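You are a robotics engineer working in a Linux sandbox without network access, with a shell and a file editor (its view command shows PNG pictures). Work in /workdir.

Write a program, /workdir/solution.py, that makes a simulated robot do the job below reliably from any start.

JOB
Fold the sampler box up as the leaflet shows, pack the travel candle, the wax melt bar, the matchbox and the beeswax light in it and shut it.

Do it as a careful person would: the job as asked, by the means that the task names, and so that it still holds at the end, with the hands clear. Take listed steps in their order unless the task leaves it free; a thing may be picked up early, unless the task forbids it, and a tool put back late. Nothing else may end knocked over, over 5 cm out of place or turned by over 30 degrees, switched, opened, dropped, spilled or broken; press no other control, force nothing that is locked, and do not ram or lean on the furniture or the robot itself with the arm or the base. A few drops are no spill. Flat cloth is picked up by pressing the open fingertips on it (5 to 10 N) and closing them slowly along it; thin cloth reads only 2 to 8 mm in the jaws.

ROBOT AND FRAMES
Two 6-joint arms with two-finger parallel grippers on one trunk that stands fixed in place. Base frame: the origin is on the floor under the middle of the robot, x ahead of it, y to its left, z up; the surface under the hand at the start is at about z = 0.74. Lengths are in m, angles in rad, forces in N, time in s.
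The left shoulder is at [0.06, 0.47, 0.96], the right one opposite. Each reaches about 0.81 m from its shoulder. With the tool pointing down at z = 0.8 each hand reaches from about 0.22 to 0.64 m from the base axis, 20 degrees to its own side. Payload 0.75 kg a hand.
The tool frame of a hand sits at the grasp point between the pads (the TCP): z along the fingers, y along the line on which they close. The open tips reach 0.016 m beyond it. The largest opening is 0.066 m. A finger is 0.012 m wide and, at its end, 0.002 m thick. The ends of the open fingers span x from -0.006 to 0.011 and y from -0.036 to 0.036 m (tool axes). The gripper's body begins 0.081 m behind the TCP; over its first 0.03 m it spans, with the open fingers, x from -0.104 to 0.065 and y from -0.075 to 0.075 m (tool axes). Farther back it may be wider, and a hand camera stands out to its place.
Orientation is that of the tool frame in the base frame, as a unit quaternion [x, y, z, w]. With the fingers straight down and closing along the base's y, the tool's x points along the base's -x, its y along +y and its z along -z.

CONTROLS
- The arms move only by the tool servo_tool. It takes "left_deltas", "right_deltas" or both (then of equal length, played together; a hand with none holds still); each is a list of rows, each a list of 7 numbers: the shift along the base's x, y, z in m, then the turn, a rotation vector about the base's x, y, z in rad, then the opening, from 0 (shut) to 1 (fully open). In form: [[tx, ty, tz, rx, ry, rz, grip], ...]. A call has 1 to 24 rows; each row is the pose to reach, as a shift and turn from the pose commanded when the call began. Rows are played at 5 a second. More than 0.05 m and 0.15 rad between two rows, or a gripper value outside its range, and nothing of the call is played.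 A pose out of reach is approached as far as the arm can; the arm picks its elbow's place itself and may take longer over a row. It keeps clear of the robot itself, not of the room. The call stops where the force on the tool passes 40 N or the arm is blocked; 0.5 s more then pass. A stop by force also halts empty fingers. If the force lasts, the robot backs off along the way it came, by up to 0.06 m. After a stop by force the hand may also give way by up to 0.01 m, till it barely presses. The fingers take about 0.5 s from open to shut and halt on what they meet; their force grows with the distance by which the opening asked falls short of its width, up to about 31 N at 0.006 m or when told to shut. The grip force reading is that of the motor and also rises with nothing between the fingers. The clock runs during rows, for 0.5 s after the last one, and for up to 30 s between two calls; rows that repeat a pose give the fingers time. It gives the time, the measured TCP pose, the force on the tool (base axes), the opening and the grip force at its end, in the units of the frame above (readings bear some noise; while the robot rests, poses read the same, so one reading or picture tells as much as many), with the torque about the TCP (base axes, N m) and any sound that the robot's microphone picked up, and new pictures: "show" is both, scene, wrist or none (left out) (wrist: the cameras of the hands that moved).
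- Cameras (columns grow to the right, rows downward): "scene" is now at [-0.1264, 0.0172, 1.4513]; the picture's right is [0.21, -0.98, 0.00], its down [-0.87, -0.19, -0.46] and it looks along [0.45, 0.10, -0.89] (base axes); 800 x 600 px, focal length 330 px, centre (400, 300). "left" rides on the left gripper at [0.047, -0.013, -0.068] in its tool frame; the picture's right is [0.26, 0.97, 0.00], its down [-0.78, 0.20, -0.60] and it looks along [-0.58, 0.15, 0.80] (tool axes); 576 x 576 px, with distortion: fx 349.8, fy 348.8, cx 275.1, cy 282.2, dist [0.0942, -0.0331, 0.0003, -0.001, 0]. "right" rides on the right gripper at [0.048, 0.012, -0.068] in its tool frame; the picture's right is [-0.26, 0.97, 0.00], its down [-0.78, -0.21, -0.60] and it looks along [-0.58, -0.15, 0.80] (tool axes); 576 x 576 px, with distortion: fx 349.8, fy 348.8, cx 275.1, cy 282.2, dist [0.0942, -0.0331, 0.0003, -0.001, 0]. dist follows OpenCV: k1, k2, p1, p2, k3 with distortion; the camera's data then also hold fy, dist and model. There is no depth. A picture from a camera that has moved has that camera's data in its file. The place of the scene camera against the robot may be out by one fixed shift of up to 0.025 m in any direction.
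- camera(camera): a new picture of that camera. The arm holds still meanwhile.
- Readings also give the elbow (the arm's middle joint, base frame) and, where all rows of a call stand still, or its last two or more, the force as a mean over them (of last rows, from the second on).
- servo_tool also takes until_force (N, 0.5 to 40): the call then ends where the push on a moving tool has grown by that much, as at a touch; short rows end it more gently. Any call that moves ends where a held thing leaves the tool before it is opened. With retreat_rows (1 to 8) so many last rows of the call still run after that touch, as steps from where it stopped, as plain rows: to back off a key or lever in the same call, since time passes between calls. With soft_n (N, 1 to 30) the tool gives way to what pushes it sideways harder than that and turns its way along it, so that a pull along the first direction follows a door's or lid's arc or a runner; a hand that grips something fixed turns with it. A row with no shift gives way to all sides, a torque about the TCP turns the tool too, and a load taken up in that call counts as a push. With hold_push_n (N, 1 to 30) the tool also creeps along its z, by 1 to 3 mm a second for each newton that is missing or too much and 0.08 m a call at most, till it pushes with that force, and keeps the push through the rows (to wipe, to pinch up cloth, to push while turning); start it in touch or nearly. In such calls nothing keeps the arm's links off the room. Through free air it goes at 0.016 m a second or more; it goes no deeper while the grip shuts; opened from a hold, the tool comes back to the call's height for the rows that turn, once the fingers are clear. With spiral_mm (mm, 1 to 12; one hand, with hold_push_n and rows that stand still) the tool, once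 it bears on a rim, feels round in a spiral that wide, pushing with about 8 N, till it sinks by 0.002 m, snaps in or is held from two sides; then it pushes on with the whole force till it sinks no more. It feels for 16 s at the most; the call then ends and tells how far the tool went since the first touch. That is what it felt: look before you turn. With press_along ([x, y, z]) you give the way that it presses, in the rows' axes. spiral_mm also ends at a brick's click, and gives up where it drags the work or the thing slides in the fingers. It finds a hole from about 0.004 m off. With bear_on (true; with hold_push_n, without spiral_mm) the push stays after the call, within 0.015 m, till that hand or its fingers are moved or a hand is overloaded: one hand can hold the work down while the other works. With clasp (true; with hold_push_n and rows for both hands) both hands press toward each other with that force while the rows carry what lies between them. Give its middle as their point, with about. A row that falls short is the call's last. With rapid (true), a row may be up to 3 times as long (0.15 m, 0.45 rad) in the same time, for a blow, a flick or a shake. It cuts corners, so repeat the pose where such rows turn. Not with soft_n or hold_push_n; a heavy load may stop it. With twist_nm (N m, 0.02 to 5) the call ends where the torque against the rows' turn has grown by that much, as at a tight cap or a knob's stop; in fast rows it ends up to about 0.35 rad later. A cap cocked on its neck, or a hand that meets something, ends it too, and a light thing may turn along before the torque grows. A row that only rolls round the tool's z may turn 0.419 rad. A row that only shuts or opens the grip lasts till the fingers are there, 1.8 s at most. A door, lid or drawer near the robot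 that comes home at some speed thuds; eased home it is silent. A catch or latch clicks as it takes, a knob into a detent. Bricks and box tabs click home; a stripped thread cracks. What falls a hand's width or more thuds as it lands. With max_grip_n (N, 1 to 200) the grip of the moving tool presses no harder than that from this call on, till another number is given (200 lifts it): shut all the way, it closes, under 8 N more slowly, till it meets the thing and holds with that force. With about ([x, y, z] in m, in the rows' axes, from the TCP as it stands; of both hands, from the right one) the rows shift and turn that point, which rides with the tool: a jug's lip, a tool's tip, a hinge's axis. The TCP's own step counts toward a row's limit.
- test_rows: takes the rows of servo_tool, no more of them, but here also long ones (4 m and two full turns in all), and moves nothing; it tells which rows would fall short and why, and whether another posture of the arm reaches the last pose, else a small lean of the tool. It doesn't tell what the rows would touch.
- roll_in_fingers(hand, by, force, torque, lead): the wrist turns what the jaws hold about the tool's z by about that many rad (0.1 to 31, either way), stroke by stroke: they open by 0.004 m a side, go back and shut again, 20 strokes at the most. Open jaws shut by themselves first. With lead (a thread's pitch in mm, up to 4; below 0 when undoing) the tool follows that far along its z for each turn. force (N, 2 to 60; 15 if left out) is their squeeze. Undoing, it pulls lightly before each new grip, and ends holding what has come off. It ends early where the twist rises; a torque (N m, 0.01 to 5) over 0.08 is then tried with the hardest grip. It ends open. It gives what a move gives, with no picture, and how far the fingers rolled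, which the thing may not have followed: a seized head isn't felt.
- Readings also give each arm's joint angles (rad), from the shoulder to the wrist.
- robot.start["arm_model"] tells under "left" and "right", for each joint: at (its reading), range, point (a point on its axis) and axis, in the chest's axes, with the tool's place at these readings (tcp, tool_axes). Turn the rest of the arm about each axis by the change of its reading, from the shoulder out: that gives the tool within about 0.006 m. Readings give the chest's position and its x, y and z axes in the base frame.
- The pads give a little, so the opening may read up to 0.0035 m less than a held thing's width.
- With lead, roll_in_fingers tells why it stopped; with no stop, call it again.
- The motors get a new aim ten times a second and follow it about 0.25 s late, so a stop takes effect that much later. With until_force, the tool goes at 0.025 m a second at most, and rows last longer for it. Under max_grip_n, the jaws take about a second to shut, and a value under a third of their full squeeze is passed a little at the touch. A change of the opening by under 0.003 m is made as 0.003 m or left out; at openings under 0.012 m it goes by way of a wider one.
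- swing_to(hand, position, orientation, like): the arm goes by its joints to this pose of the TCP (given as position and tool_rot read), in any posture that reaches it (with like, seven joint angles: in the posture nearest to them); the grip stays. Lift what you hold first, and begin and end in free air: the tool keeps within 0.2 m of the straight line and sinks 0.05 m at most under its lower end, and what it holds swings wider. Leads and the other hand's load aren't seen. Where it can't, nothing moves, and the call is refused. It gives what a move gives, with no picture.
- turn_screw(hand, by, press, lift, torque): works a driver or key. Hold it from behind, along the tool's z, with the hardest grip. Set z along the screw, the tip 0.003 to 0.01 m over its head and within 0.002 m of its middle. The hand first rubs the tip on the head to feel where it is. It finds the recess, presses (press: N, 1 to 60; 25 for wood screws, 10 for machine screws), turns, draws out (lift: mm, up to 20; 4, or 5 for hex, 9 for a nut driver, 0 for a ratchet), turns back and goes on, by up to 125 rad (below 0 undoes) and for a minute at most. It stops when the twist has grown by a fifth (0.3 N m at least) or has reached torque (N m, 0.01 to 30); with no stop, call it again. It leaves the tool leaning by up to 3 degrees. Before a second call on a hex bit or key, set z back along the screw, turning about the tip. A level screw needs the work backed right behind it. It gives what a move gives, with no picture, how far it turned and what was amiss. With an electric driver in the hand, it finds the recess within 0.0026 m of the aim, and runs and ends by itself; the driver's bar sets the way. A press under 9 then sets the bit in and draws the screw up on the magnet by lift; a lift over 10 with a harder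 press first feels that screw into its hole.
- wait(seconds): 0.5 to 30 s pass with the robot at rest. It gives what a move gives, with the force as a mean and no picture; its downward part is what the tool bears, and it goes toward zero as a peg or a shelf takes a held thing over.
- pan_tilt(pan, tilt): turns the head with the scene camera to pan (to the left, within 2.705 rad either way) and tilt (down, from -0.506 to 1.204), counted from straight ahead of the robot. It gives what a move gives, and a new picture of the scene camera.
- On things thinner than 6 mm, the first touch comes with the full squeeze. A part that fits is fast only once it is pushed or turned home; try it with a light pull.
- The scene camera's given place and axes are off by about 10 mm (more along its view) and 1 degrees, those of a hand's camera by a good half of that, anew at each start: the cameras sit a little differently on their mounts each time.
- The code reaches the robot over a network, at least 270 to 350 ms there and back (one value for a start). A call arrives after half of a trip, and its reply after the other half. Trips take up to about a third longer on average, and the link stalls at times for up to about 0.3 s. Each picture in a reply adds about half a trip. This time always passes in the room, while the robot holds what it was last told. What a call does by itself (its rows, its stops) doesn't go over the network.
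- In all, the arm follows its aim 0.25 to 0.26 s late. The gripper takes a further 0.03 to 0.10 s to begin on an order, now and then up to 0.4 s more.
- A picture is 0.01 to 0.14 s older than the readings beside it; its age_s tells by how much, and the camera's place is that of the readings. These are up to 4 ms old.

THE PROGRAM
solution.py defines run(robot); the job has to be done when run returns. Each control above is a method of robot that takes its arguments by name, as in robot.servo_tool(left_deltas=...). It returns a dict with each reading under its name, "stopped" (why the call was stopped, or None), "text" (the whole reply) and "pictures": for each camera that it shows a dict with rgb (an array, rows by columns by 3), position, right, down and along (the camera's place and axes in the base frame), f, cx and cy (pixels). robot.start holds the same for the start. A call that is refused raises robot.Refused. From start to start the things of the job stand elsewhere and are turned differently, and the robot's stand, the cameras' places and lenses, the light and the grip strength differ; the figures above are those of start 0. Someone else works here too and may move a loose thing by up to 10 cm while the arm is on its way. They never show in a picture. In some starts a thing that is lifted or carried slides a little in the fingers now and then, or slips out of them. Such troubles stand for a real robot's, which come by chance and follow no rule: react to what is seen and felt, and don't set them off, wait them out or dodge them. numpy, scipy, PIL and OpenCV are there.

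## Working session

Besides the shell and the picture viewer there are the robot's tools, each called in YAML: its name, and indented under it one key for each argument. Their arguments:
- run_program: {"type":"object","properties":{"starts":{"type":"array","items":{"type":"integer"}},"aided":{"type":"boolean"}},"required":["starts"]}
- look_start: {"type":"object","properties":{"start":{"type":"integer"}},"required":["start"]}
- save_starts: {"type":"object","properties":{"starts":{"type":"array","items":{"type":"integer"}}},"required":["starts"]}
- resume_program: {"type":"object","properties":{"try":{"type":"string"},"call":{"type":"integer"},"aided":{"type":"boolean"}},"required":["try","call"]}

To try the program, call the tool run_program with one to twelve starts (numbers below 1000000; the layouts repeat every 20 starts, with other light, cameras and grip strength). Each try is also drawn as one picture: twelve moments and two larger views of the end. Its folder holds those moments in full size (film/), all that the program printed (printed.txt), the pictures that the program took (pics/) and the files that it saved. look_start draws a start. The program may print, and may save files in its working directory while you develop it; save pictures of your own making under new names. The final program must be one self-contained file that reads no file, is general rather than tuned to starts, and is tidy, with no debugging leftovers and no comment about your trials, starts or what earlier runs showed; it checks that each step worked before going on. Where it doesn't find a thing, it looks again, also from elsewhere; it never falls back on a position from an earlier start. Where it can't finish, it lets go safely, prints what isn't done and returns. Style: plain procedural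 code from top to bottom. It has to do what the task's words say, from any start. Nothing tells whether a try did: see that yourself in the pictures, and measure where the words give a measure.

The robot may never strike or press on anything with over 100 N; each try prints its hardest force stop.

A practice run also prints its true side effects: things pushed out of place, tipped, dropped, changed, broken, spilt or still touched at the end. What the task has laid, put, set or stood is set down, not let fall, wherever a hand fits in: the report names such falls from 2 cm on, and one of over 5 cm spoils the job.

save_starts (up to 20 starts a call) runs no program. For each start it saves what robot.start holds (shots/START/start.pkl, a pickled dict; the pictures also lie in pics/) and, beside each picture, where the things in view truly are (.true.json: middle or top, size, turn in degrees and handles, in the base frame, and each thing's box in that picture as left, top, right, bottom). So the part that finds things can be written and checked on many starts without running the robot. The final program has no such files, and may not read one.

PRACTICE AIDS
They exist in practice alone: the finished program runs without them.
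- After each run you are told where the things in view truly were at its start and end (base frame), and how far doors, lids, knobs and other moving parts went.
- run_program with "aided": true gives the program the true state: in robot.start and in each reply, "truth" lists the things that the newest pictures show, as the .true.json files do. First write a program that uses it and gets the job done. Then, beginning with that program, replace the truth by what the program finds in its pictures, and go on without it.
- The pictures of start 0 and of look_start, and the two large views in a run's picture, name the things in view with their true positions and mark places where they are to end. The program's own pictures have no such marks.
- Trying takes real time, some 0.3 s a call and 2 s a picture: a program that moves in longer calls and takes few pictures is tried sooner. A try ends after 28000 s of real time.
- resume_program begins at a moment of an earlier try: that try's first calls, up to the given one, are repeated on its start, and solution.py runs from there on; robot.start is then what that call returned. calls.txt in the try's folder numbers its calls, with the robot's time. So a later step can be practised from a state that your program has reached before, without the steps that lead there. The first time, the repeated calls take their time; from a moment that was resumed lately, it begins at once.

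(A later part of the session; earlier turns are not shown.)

```bash
cd /workdir; wc -l dev/main.py; grep -n "^def \|^[A-Z_]* = " dev/main.py
```

```text
1783 dev/main.py
9:HANDS = ("left", "right")
10:TABLE = 0.74
11:OPENING = 0.0659
12:DOWN = np.diag([-1.0, 1.0, -1.0])
13:UP = np.array([0.0, 0.0, 1.0])
14:JOINTS = [0, 1, 3, 4, 5, 6]
15:STIFFNESS = np.array([80.0, 220.0, 220.0, 15.0, 80.0, 12.0])
16:S = {}
25:def unit(v):
30:def mm(*values):
34:def rot(vector):
38:def rotvec(R):
42:def turn(axis, degrees):
46:def wrap(angle, period=2 * np.pi):
50:def bearing(way):
54:def tool(along, x_hint):
63:def shoulder(hand):
67:def forward(hand, q):
80:def inverse(hand, q, p, R):
94:def joint_lead(hand, q, side):
104:def joints(hand):
111:def true_pose(hand, q):
117:def pose(hand):
122:def goal(hand):
127:def solve(hand, q, p, R):
132:def pushing(hand, where, force, torque=np.zeros(3)):
139:def call(name, **arguments):
145:def begin(robot):
162:def camera_axes(picture):
166:def anchor(hand, side):
173:def between(a, b, step=0.03):
180:def plan(hand, path):
197:def bridge(last, aims):
208:def schedule(paths):
218:def drive(paths, touch=False, **options):
248:def settle(hand, where, within=0.001):
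256:def shut_fingers(hand, force):
262:def project(view, points):
274:def make_view(picture):
282:def sample(image, pixels, outside=0.0):
289:def normals(view, points, along, outward):
298:def peak(score, offsets, reach):
307:def finger_outline(width):
321:def fit_mount(view, width):
349:def block(near, far):
355:FINGER = [block((-2, 7.9, 0, 2.1, 16), (-26, 22, 5, 28, -50)), block((-24, 24, 4, 25, -44), (-30, 30, 4, 25, -56)),
357:PALM = [block((-26, 26, -76, 76, -81), (-26, 26, -76, 76, -108)), block((-48, 28, -28, 28, -92), (-48, 28, -28, 28, -200)),
361:def arm_parts(hand, fingers_only=False):
372:def flatten(view, image, centre, half, step):
381:def mark_arms(view, camera):
395:def add_tones(view, camera):
412:def likeness(view, name):
426:def corrected(view, x):
432:def hand_view(hand):
449:def scene_view():
459:CARD = 0.0028
464:def make_panels():
491:PANELS = make_panels()
492:NAMES = list(PANELS)
493:EARS = list(product(("front ear", "back ear"), (1, -1)))
496:def make_edges():
513:EDGES = make_edges()
516:def box_frame():
521:def fold(angles):
532:def hidden(eye, points, own, frames):
547:def visible_edges(view, angles, panels=None):
572:def edge_score(view, edges, offsets):
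591:def fit_box(view, known, free, start, slack, reaches, panels=None):
631:def family(names):
640:def prism(outline, bottom, top):
644:def panel_corners(angles):
648:def agreement(view, card, angles, panels):
659:def scan_angles(view, angles, unknown):
677:def share_found(counts):
681:def merit(fit):
685:def best_fit(view, angles, loose, first, panels=None):
699:def read_box(hand, view, unknown=None, first=False):
723:def ring(corners, radius):
729:ITEMS = {
737:def shadow(view, parts, place):
746:def paint(outlines, centre, half, step):
754:def locate(view, name, parts, guess, reach, turns, step):
768:def find_item(view, name, guess, reach):
777:def box_parts():
783:def find_box(view, guess, reach, turn_by):
790:def look(hand, unknown=None, first=False):
802:def calibrate(sights):
822:def on_map(layer, points):
827:def footprint(parts, places):
832:def clearance(blocked):
837:def map_room(view):
852:def slant(toward_x, toward_y, camera_side):
857:def lean(heading, degrees):
863:def tip_corners(opening):
868:def at(point, R, opening=0.0, lead=None):
879:def frame(name, angles):
884:def spot(name, point, angles):
890:def outward(name):
895:def polar(out, degrees):
900:def swing(hand, a, b):
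917:def travel(hand, where, opening=None, height=0.11):
926:def push(hand, stroke, **options):
938:def watch(hand, point, R, unknown=None, opening=1.0, height=0.11):
951:def hold(hand, point, R, force=14.0, opening=1.0):
959:def let_go(way=0.04 * UP):
967:def withdraw(hand, way):
974:def pad(point, R, opening, out):
982:def pry(hand, name, edge, R, end, over=20.0, narrow=0.5, squeeze=6.5, stride=0.005):
1014:def sweep(hand, name, edge, R, end, press=2.0, dwell=6.0):
1032:def swing_ear(hand, name, end):
1052:def way_to(target):
1057:def shares(change):
1061:def drag(contacts, target):
1087:def raise_front(hand):
1110:def roll(hand):
1142:def seat(hand):
1151:def fork(name, point, angles, camera_side, back=0.0):
1157:def clamp(hand, name, point, camera_side, tilt=0.0, force=0.0):
1170:def unclamp(hand):
1176:def carry(hand, name, point, camera_side, target):
1187:def lift_lid(hand, end=66.0):
1206:def lid_tip(angle, gap=0.0):
1218:SLOTS = {"wax melt bar": (0.031, -0.031), "matchbox": (-0.042, 0.033), "travel candle": (-0.042, -0.024), "beeswax light": (0.040, 0.029)}
1222:def side_of(hand):
1226:def hand_for(name):
1230:def park(*hands, height=0.146):
1236:def make_way(*hands):
1241:def step_aside():
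1251:def survey(view, names):
1269:def grasps(hand, name, place):
1290:def choose_grasp(hand, name, place):
1304:def spy(hand, name, reach):
1315:def holds(hand, width):
1319:def pick(hand, name):
1347:def release(hand, wider):
1353:def check_load():
1359:def set_down(p, R):
1371:def free_spot(hand, name, nearest, farthest):
1382:def put_aside():
1396:def slot(name, height):
1402:def is_packed(name):
1414:def roles():
1419:def station(place):
1423:def angle_of(name):
1427:def scene_box():
1438:def find_blank():
1472:def clear_away(name):
1482:def bring(place):
1508:def crease(hand, name, edge, R, view, end=80.0, over=20.0):
1518:def bend(hand, name, edge, R, view, wanted, end, press, ear=None):
1528:def raise_sides():
1558:def fold_ears(end):
1579:def roll_front():
1606:def fold_wings():
1632:def pack(name):
1655:def raise_lid():
1672:def lower_lid():
1689:def see_flap():
1696:def tuck_flap():
1722:def press_lid():
1734:def recover():
1748:def attempt(robot, step, *arguments):
1761:STEPS = [("finding the blank and the things", find_blank),
1775:def run(robot):
```

```bash
cd /workdir; cat dev/tr.py; cat dev/lg.py
```

```text
"""dev only: tracing wrappers round main.py"""
import sys,os,glob,pickle,time,traceback
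import main as M
from main import *
def short(n): return n if isinstance(n,str) else n[0].replace('front ','f').replace('back ','b')+('+' if n[1]>0 else '-')
TRUE={'front':'front wall','top':'wall top','inner':'inner wall','back':'back wall','lid':'lid','flap':'lid flap'}
for s,w in ((1,'right'),(-1,'left')):
    TRUE.update({('side',s):w+' side',('front ear',s):w+' front ear',('back ear',s):w+' back ear',('wing',s):w+' lid wing'})
D=dict(calls=0,shown={},loud=set(),quiet=False,t0=time.time(),save=True)
def fm(v,n=1): return '('+' '.join(f'{a:.{n}f}' for a in v)+')'
def truth(): return {x['name'].replace('sampler box ',''):x for x in S['reply'].get('truth',[])}
def true_angles(): t=truth(); return {k:t[v]['now'] for k,v in TRUE.items() if v in t}
def true_box(): t=truth().get('sampler box'); return t and np.r_[t['centre'][:2],np.radians(t['yaw'])]
def tstr():
    t=truth()
    if not t: return ''
    A=true_angles(); s=' '.join(f'{short(k)}={v:.0f}' for k,v in A.items() if abs(D['shown'].get(k,0)-v)>1.5); D['shown'].update({k:v for k,v in A.items() if abs(D['shown'].get(k,0)-v)>1.5})
    b=t.get('sampler box')
    if b:
        now=np.r_[np.array(b['centre'])*1000-[0,0,741],b['yaw']]
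        if np.abs(wrap(now-D.get('box',0),360)).max()>2 or b['tilt']: s+=f" box={fm(now,0)}"+(f" tilt={b['tilt']}" if b['tilt'] else ''); D['box']=now
    return s and 'T:'+s
def inbox(p): o,B=box_frame(); return fm((p-o)@B*1000,0)
def say(*a): print(f"#{D['calls']}",*a,flush=True,file=None if D.get('print') else open('trace.txt','a'))
M.print=lambda *a:(print(*a),say(*a))
def caller(k=2): f=sys._getframe(k); return f.f_code.co_name
O={k:getattr(M,k) for k in('call','read_box','best_fit','push','find_item','find_box','attempt','fit_mount','shut_fingers','calibrate')}
def call(name,**a):
    r=O['call'](name,**a); D['calls']+=1
    for l in r['text'].split('\n'):
        if 'heard' in l: say(l[:60])
    if name=='servo_tool':
        for h in HANDS:
            F=np.array(r[h+'_contact_force']); m=np.linalg.norm(F); D.setdefault('log',[]).append((D['calls'],h,S['command'][h],joints(h),F,np.array(r[h+'_moment']),S['side'][h],S['goal'][h]))
            if m>D.get('force',30):
                f=sys._getframe(1)
                while f.f_back and f.f_code.co_name in('drive','push','settle','travel','shut_fingers'): f=f.f_back
                say('F',h[0],f'{m:.0f}',fm(F,0),f'{f.f_code.co_name}:{f.f_lineno}',*([fm((pose(h)[0]-S['holding'][h][0][0])*1000),fm(S['side'][h],0)] if h in S['holding'] else []))
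    if r.get('stopped') and name=='servo_tool': say('STOP',r['stopped'][:70])
    return r
def best_fit(*a):
    r=O['best_fit'](*a); D.setdefault('fits',[]).extend([r]*(len(a)<5)); return r
def draw(view,x,angles,tag):
    im=(255*(view['rgb'][:,:,::-1]/255.)**0.8).astype(np.uint8).copy()
    cv2.drawContours(im,cv2.findContours(view['arm'].astype(np.uint8),cv2.RETR_LIST,cv2.CHAIN_APPROX_NONE)[0],-1,(255,0,255),1)
    e=visible_edges(corrected(view,x),angles)
    for u,c in zip(e['pixel'],e['crease']): cv2.circle(im,tuple(u.round().astype(int)),1,(255,128,0) if c else (0,200,0),-1)
    cv2.imwrite(f"fit{tag}.jpg",im)
def read_box(hand,view,unknown=None,first=False):
    box,A=S['box'].copy(),dict(S['angles']); t0=time.time(); D['fits']=[]; ok=O['read_box'](hand,view,unknown,first); x,angles,counts,_=max(D['fits'],key=merit); names=list(unknown or {}); TA=true_angles()
    if not D['quiet'] or not ok or names:
        say(f"look {hand[0]} {share_found(counts):.2f}"+('' if ok else ' FAILED'),f"r={fm(np.degrees(x[:3]),0)} d={fm(x[3:6]*1000,0)}",
          ' '.join(f"{short(k)}={angles.get(k,0):.0f}"+(f"/{TA[k]:.0f}" if k in TA else '')+(f"[{counts[family([k]),0].sum():.0f}]" if counts[family([k]),0].sum()<20 else '') for k in names),
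          (D['shown'].update({k:TA[k] for k in names if k in TA}) or tstr()),f'{time.time()-t0:.0f}s'*(time.time()-t0>12),*[f'!{short(k)}={angles.get(k,0):.0f}/{v:.0f}' for k,v in TA.items() if k not in names and abs(angles.get(k,0)-v)>5])
    save(D['calls'])
    new=S['box']; S['box']=box; tag=f"{D['calls']:04d}{hand[0]}"; draw(view,x,angles,tag); S['box']=new
    keep={k:v for k,v in view.items() if k in('rgb','p','R','focal','centre','dist','tcp')}; keep['arm']=view['arm'].astype(np.uint8); keep['table']=S['table'].get(hand)
    os.makedirs('views',exist_ok=True); pickle.dump((keep,A,box,names,TA,true_box(),unknown),open(f"views/{tag}.pkl",'wb'))
    return ok
def rep(h,tag=''):
    r=S['reply']; p,R=pose(h)
    say(tag,h[0],f"tip={inbox(p+R@[0.003,0,0.016])} miss={fm((p-goal(h)[0])@box_frame()[1]*1000,0)} F={fm(np.array(r[h+'_contact_force'])@box_frame()[1],0)} w={r[h+'_width']*1000:.0f}",tstr())
def push(hand,stroke,**o):
    who=caller()
    if who not in D['loud']: return O['push'](hand,stroke,**o)
    n=D.get('chunk',99)
    for k in range(0,len(stroke),n):
        O['push'](hand,stroke[k:k+n],**o); r=S['reply']; O['call']('camera',camera=D.get('camera',hand)); D['calls']+=1; rep(hand,who)
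def find_item(view,name,guess,reach):
    p=O['find_item'](view,name,guess,reach); t=truth().get(name); e=''
    if t and p is not None: e='err '+fm((p[:2]-t['centre'][:2])*1000,0)+f" {np.degrees(wrap(p[2]-np.radians(t['yaw']),np.radians(ITEMS[name]['period']))):.0f}"
    if p is None or not D['quiet']: say('spy',name.split()[-1],p is not None and fm(p[:2]*1000,0),e)
    return p
def find_box(view,*a):
    p,s=O['find_box'](view,*a); say(f'find_box {s:.2f}',fm(p*[1000,1000,57.3],0),tstr()); return p,s
def fit_mount(*a):
    r=O['fit_mount'](*a); say(f'mount {r[1]:.2f}'); return r
def calibrate(sights):
    O['calibrate'](sights); h=sights[-1][0]; o,B=box_frame(); tb=true_box()
    say('cal',h[0],fm(np.degrees(S['offset'][h])),'res',*[fm((true_pose(k,q)[0]-o-B@p)*1000,0) for k,q,p,R in sights if k==h and len(sights)%6==0],tb is not None and fm(np.r_[(S['box']-tb)[:2]*1000,np.degrees(wrap(S['box'][2]-tb[2]))]))
def save(tag):
    pickle.dump((D['calls'],{k:(v.astype(np.float16) if k in('room','busy') else v) for k,v in S.items() if k not in('robot','reply')}),open(f"state_{tag}.pkl",'wb'))
def attempt(robot,step,*a):
    save(D['calls']); say('==',step.__name__,*a,f"t={S['reply']['time']:.0f} real={time.time()-D['t0']:.0f}"); return O['attempt'](robot,step,*a)
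for k in O: setattr(M,k,globals().get(k) if k!='shut_fingers' else O[k])
def resume(robot,run,tag):
    S.update(robot=robot,reply=robot.start,clicks=0,load=None,table={},scene=np.zeros(6),items={},near=1); st=pickle.load(open(sorted(glob.glob(f'/workdir/runs/{run}*'))[0]+f'/state_{tag}.pkl','rb'))
    if isinstance(st,dict): st=(st['calls'],{k:v for k,v in st.items() if k not in('table',)})
    D['calls']=st[0]; S.update(offset=dict.fromkeys(HANDS,np.zeros(6))); S.update(st[1]); return roles()
def peek(tag='',cam='scene'): call('camera',camera=cam); say(tag,tstr())
def sync(): call('camera',camera='scene'); S['angles'].update(true_angles())
def mark(tag): save(tag); say('saved',tag)
def steps(robot,first,last=99):
    for _,*st in M.STEPS[first:last]:
        if not attempt(robot,*st): return False
    return True
def guarded(fn):
    def run(robot):
        try: fn(robot)
        except Exception as e: print('ERR',repr(e),[f'{t.name}:{t.lineno}' for t in traceback.extract_tb(e.__traceback__)][1:7])
        mark('z'); pickle.dump(D.get('log'),open('log.pkl','wb'))
    return run
import sys,glob,pickle; sys.path.insert(0,'/workdir/dev')
from main import *
import main as M
d=glob.glob('/workdir/runs/'+sys.argv[1])[0]; a,b=int(sys.argv[2]),int(sys.argv[3])
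sts=sorted(int(f.split('_')[-1][:-4]) for f in glob.glob(d+'/state_[0-9]*.pkl')); S.update(pickle.load(open(d+f'/state_{max(s for s in sts if s<=a)}.pkl','rb'))[1])
o,B=box_frame(); fm=lambda v,n=0:'('+' '.join(f'{a:.{n}f}' for a in v)+')'; line={}
for c,h,cmd,q,F,Mo,side,g in pickle.load(open(d+'/log.pkl','rb')):
    if a<=c<=b:
        p,R=true_pose(h,q); line[c]=line.get(c,'')+f" {h[0]} tip{fm((p+R@[0.003,0,0.016]-o)@B*1000)} miss{fm((p-true_pose(h,g)[0])@B*1000)} F{fm(F@B)} q5={np.degrees(q[4]):.0f} |"
for c in line: print(c,line[c])
if len(sys.argv)>4:
    import dry; Q={}; C={}
    for c,h,cmd,q,F,Mo,side,g in pickle.load(open(d+'/log.pkl','rb')):
        if a<=c<=b:
            Q[h]=q; C[h]=cmd
            if h=='right': print(c,dry.gaps(Q,S['grip'],S['angles'])['hands'],dry.gaps(C,S['grip'],S['angles'])['hands'],*[(k[0],np.degrees(Q[k]).round(1),((C[k]-Q[k])*1000).round()) for k in HANDS])
```

```bash
cd /workdir; sed -n 1,260p dev/main.py
```

```text
import re
from itertools import product

import numpy as np
import cv2
from scipy.optimize import least_squares
from scipy.spatial.transform import Rotation

HANDS = ("left", "right")
TABLE = 0.74
OPENING = 0.0659
DOWN = np.diag([-1.0, 1.0, -1.0])
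UP = np.array([0.0, 0.0, 1.0])
JOINTS = [0, 1, 3, 4, 5, 6]
STIFFNESS = np.array([80.0, 220.0, 220.0, 15.0, 80.0, 12.0])
S = {}


class Failed(Exception):
    """A step could not be done."""


# ---------------------------------------------------------------- geometry

def unit(v):
    v = np.asarray(v, float)
    return v / np.linalg.norm(v, axis=-1, keepdims=True)


def mm(*values):
    return np.array(values) / 1000


def rot(vector):
    return cv2.Rodrigues(np.asarray(vector, float))[0]


def rotvec(R):
    return Rotation.from_matrix(R).as_rotvec()


def turn(axis, degrees):
    return rot(unit(axis) * np.radians(degrees))


def wrap(angle, period=2 * np.pi):
    return (angle + period / 2) % period - period / 2


def bearing(way):
    return np.arctan2(way[1], way[0])


def tool(along, x_hint):
    """Tool orientation with the fingers pointing along a direction."""
    z = unit(along)
    x = unit(np.asarray(x_hint, float) - z * (z @ x_hint))
    return np.c_[x, np.cross(z, x), z]


# ---------------------------------------------------------------- arms

def shoulder(hand):
    return S["arm"][hand]["point"][0]


def forward(hand, q):
    """Tool position and axes, joint points and joint axes for six joint angles."""
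    m = S["arm"][hand]
    R, t, points, axes = np.eye(3), np.zeros(3), [], []
    for point, axis, angle in zip(m["point"], m["axis"], q - m["at"]):
        points.append(R @ point + t)
        axes.append(R @ axis)
        step = rot(axis * angle)
        t = t + R @ (point - step @ point)
        R = R @ step
    return R @ m["tcp"] + t, R @ m["axes"], np.array(points), np.array(axes)


def inverse(hand, q, p, R):
    """Joint angles near q for a tool pose, and how far they fall short."""
    low, high = S["arm"][hand]["range"].T
    for _ in range(40):
        p1, R1, points, axes = forward(hand, q)
        error = np.r_[p - p1, 0.2 * cv2.Rodrigues(R @ R1.T)[0].ravel()]
        if np.linalg.norm(error) < 5e-5:
            break
        jac = np.vstack([np.cross(axes, p1 - points).T, 0.2 * axes.T])
        step = jac.T @ np.linalg.solve(jac @ jac.T + 1e-5 * np.eye(6), error)
        q = np.clip(q + step * min(1.0, 0.25 / (np.abs(step).max() + 1e-12)), low, high)
    return q, np.linalg.norm(error)


def joint_lead(hand, q, side):
    """How far each joint's command has to lead it against friction and sag."""
    p, _, points, axes = forward(hand, q)
    lever = 0.4 * (points[1] + points[2]) + 0.35 * (points[2] + points[4]) + 0.45 * (points[4] + p) - 2.4 * points[1]
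    load = 9.81 * axes[1] @ np.cross(UP, lever)
    lead = side * np.array([0.003, 0.0085 + 0.0016 * abs(load), 0.009, 0.0032, 0.0055, 0.0033])
    lead[1] -= 0.0034 * load
    return lead


def joints(hand):
    """Measured joint angles, refined by the finer pose reading."""
    q = np.array(S["reply"][hand + "_joint angles"])[JOINTS]
    R = Rotation.from_quat(S["reply"][hand + "_tool_rot"]).as_matrix()
    return inverse(hand, q, np.array(S["reply"][hand + "_position"]), R)[0]


def true_pose(hand, q):
    """The tool's pose for some joint readings, set right by what the hand's camera has shown."""
    p, R = forward(hand, q + S["offset"][hand])[:2]
    return p + S["shift"][hand], S["twist"][hand] @ R


def pose(hand):
    """Where the tool is."""
    return true_pose(hand, joints(hand))


def goal(hand):
    """Where the tool was last sent."""
    return true_pose(hand, S["goal"][hand])


def solve(hand, q, p, R):
    q, short = inverse(hand, q + S["offset"][hand], p - S["shift"][hand], S["twist"][hand].T @ R)
    return q - S["offset"][hand], short


def pushing(hand, where, force, torque=np.zeros(3)):
    """Where to send the tool so that, held up at a pose, its fingertips push with a force and a torque."""
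    q = solve(hand, S["goal"][hand], *where[:2])[0]
    p, R, points, axes = forward(hand, q)
    return true_pose(hand, q + (np.cross(axes, p + 0.016 * R[:, 2] - points) @ force + axes @ torque) / STIFFNESS) + where[2:]


def call(name, **arguments):
    S["reply"] = {**S["reply"], **getattr(S["robot"], name)(**arguments)}
    S["clicks"] += S["reply"]["text"].count("click")
    return S["reply"]


def begin(robot):
    start = robot.start
    S.update(robot=robot, reply=start, clicks=0, arm={}, offset={}, shift={}, twist={}, goal={}, command={}, side={}, grip={},
             mount={}, given={}, holding={}, load=None, table={}, scene=np.zeros(6), items={}, angles={}, box=np.zeros(3))
    chest = np.array(start["chest position"])
    for hand in HANDS:
        m = start["arm_model"][hand]
        S["arm"][hand] = dict(point=np.array(m["point"])[JOINTS] + chest, axis=unit(np.array(m["axis"])[JOINTS]),
                              at=np.array(m["at"])[JOINTS], range=np.array(m["range"])[JOINTS] + [0.04, -0.04],
                              tcp=np.array(m["tcp"]) + chest, axes=Rotation.from_matrix(np.array(m["tool_axes"]).T).as_matrix())
        S["offset"][hand], S["shift"][hand], S["twist"][hand] = np.zeros(6), np.zeros(3), np.eye(3)
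        S["grip"][hand] = min(1.0, start[hand + "_width"] / OPENING)
        anchor(hand, np.zeros(6))
        picture, (p, R) = start["pictures"][hand], pose(hand)
        S["given"][hand] = ((picture["position"] - p) @ R, R.T @ camera_axes(picture))


def camera_axes(picture):
    return Rotation.from_matrix(np.c_[picture["right"], picture["down"], picture["along"]]).as_matrix()


def anchor(hand, side):
    """Take the measured posture as the one that the present command stands for."""
    S["side"][hand] = side
    S["goal"][hand] = q = joints(hand)
    S["command"][hand] = q + joint_lead(hand, q, side)


def between(a, b, step=0.03):
    """Poses on the straight way from a to b, without a."""
    shift, vector = b[0] - a[0], rotvec(b[1] @ a[1].T)
    n = int(max(np.linalg.norm(shift) / step, np.linalg.norm(vector) / min(0.12, 8 * step))) + 1
    return [(a[0] + shift * k / n, rot(vector * k / n) @ a[1]) for k in range(1, n + 1)]


def plan(hand, path):
    """Joint commands for a path, each joint led by its friction in the way that it is about to go."""
    q = held = S["goal"][hand]
    side, grip, steps = S["side"][hand], S["grip"][hand], []
    for point in path:
        target, short = solve(hand, q, point[0], point[1])
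        if short > 0.002:
            raise Failed(f"the {hand} hand cannot reach {np.round(point[0], 3)}")
        moving = ((np.abs(target - held) > 0.0012) | ((target - held) * side > 0)) & (hand not in S["holding"])
        side, held = np.where(moving, np.sign(target - held), side), np.where(moving, target, held)
        if not steps:
            steps.append((q + joint_lead(hand, q, side), q, side, grip))
        q, grip = target, point[2] if len(point) > 2 else grip
        steps.append((q + joint_lead(hand, q, side), q, side, grip))
    return steps


def bridge(last, aims):
    """Rows, short enough for the controls, that lead from one set of joint commands to the next."""
    n = 1
    for hand, aim in aims.items():
        (p0, R0), (p1, R1) = forward(hand, last[hand][0])[:2], forward(hand, aim[0])[:2]
        n = max(n, 1 + int(max(np.linalg.norm(p1 - p0) / 0.046, np.linalg.norm(rotvec(R1 @ R0.T)) / 0.138,
                               np.abs(aim[0] - last[hand][0]).max() / 0.25)))
    return [{hand: (*[a + (b - a) * k for a, b in zip(last[hand][:2], aim)], *aim[2:]) for hand, aim in aims.items()}
            for k in np.arange(1, n + 1) / n]


def schedule(paths):
    """Rows in which the hands pass the points of their paths together."""
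    plans = {hand: plan(hand, path) for hand, path in paths.items()}
    last, rows = {hand: (S["command"][hand], S["goal"][hand]) for hand in plans}, []
    for index in range(max(len(steps) for steps in plans.values())):
        aims = {hand: steps[min(index, len(steps) - 1)] for hand, steps in plans.items()}
        rows, last = rows + bridge(last, aims), aims
    return rows


def drive(paths, touch=False, **options):
    """Play a path for one hand or both; with touch the arms may be left pressing on something.

    Card that slides from between the fingers does not end a path with touch; any other stop is a failure."""
    rows = schedule(paths)
    while rows:
        part, arguments = rows[:24], dict(options)
        for hand in paths:
            p0, R0 = forward(hand, S["command"][hand])[:2]
            deltas = arguments[hand + "_deltas"] = []
            for row in part:
                S["command"][hand], S["goal"][hand], S["side"][hand], S["grip"][hand] = row[hand]
                p, R = forward(hand, S["command"][hand])[:2]
                deltas.append([float(v) for v in (*(p - p0), *rotvec(R @ R0.T), S["grip"][hand])])
        stopped = call("servo_tool", **arguments)["stopped"]
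        if not stopped:
            rows = rows[24:]
            continue
        for hand in HANDS:
            anchor(hand, np.zeros(6))
        row = re.search(r"row (\d+).*held thing", stopped)
        if not (touch and row):
            raise Failed(f"the move was stopped: {stopped}")
        rows = rows[min(int(row[1]), len(part)) - 1:]
        rows = bridge({hand: (S["command"][hand], S["goal"][hand]) for hand in paths}, rows[0]) + rows[1:]
    if not touch:
        for hand in paths:
            anchor(hand, S["side"][hand])


def settle(hand, where, within=0.001):
    """Move through free air and correct what the arm missed."""
    for _ in range(4):
        drive({hand: between(goal(hand), where)})
        if np.linalg.norm(pose(hand)[0] - where[0]) < within:
            break


def shut_fingers(hand, force):
    drive({hand: [goal(hand) + (0,)] * 5}, touch=True, max_grip_n=force)


# ---------------------------------------------------------------- cameras
```

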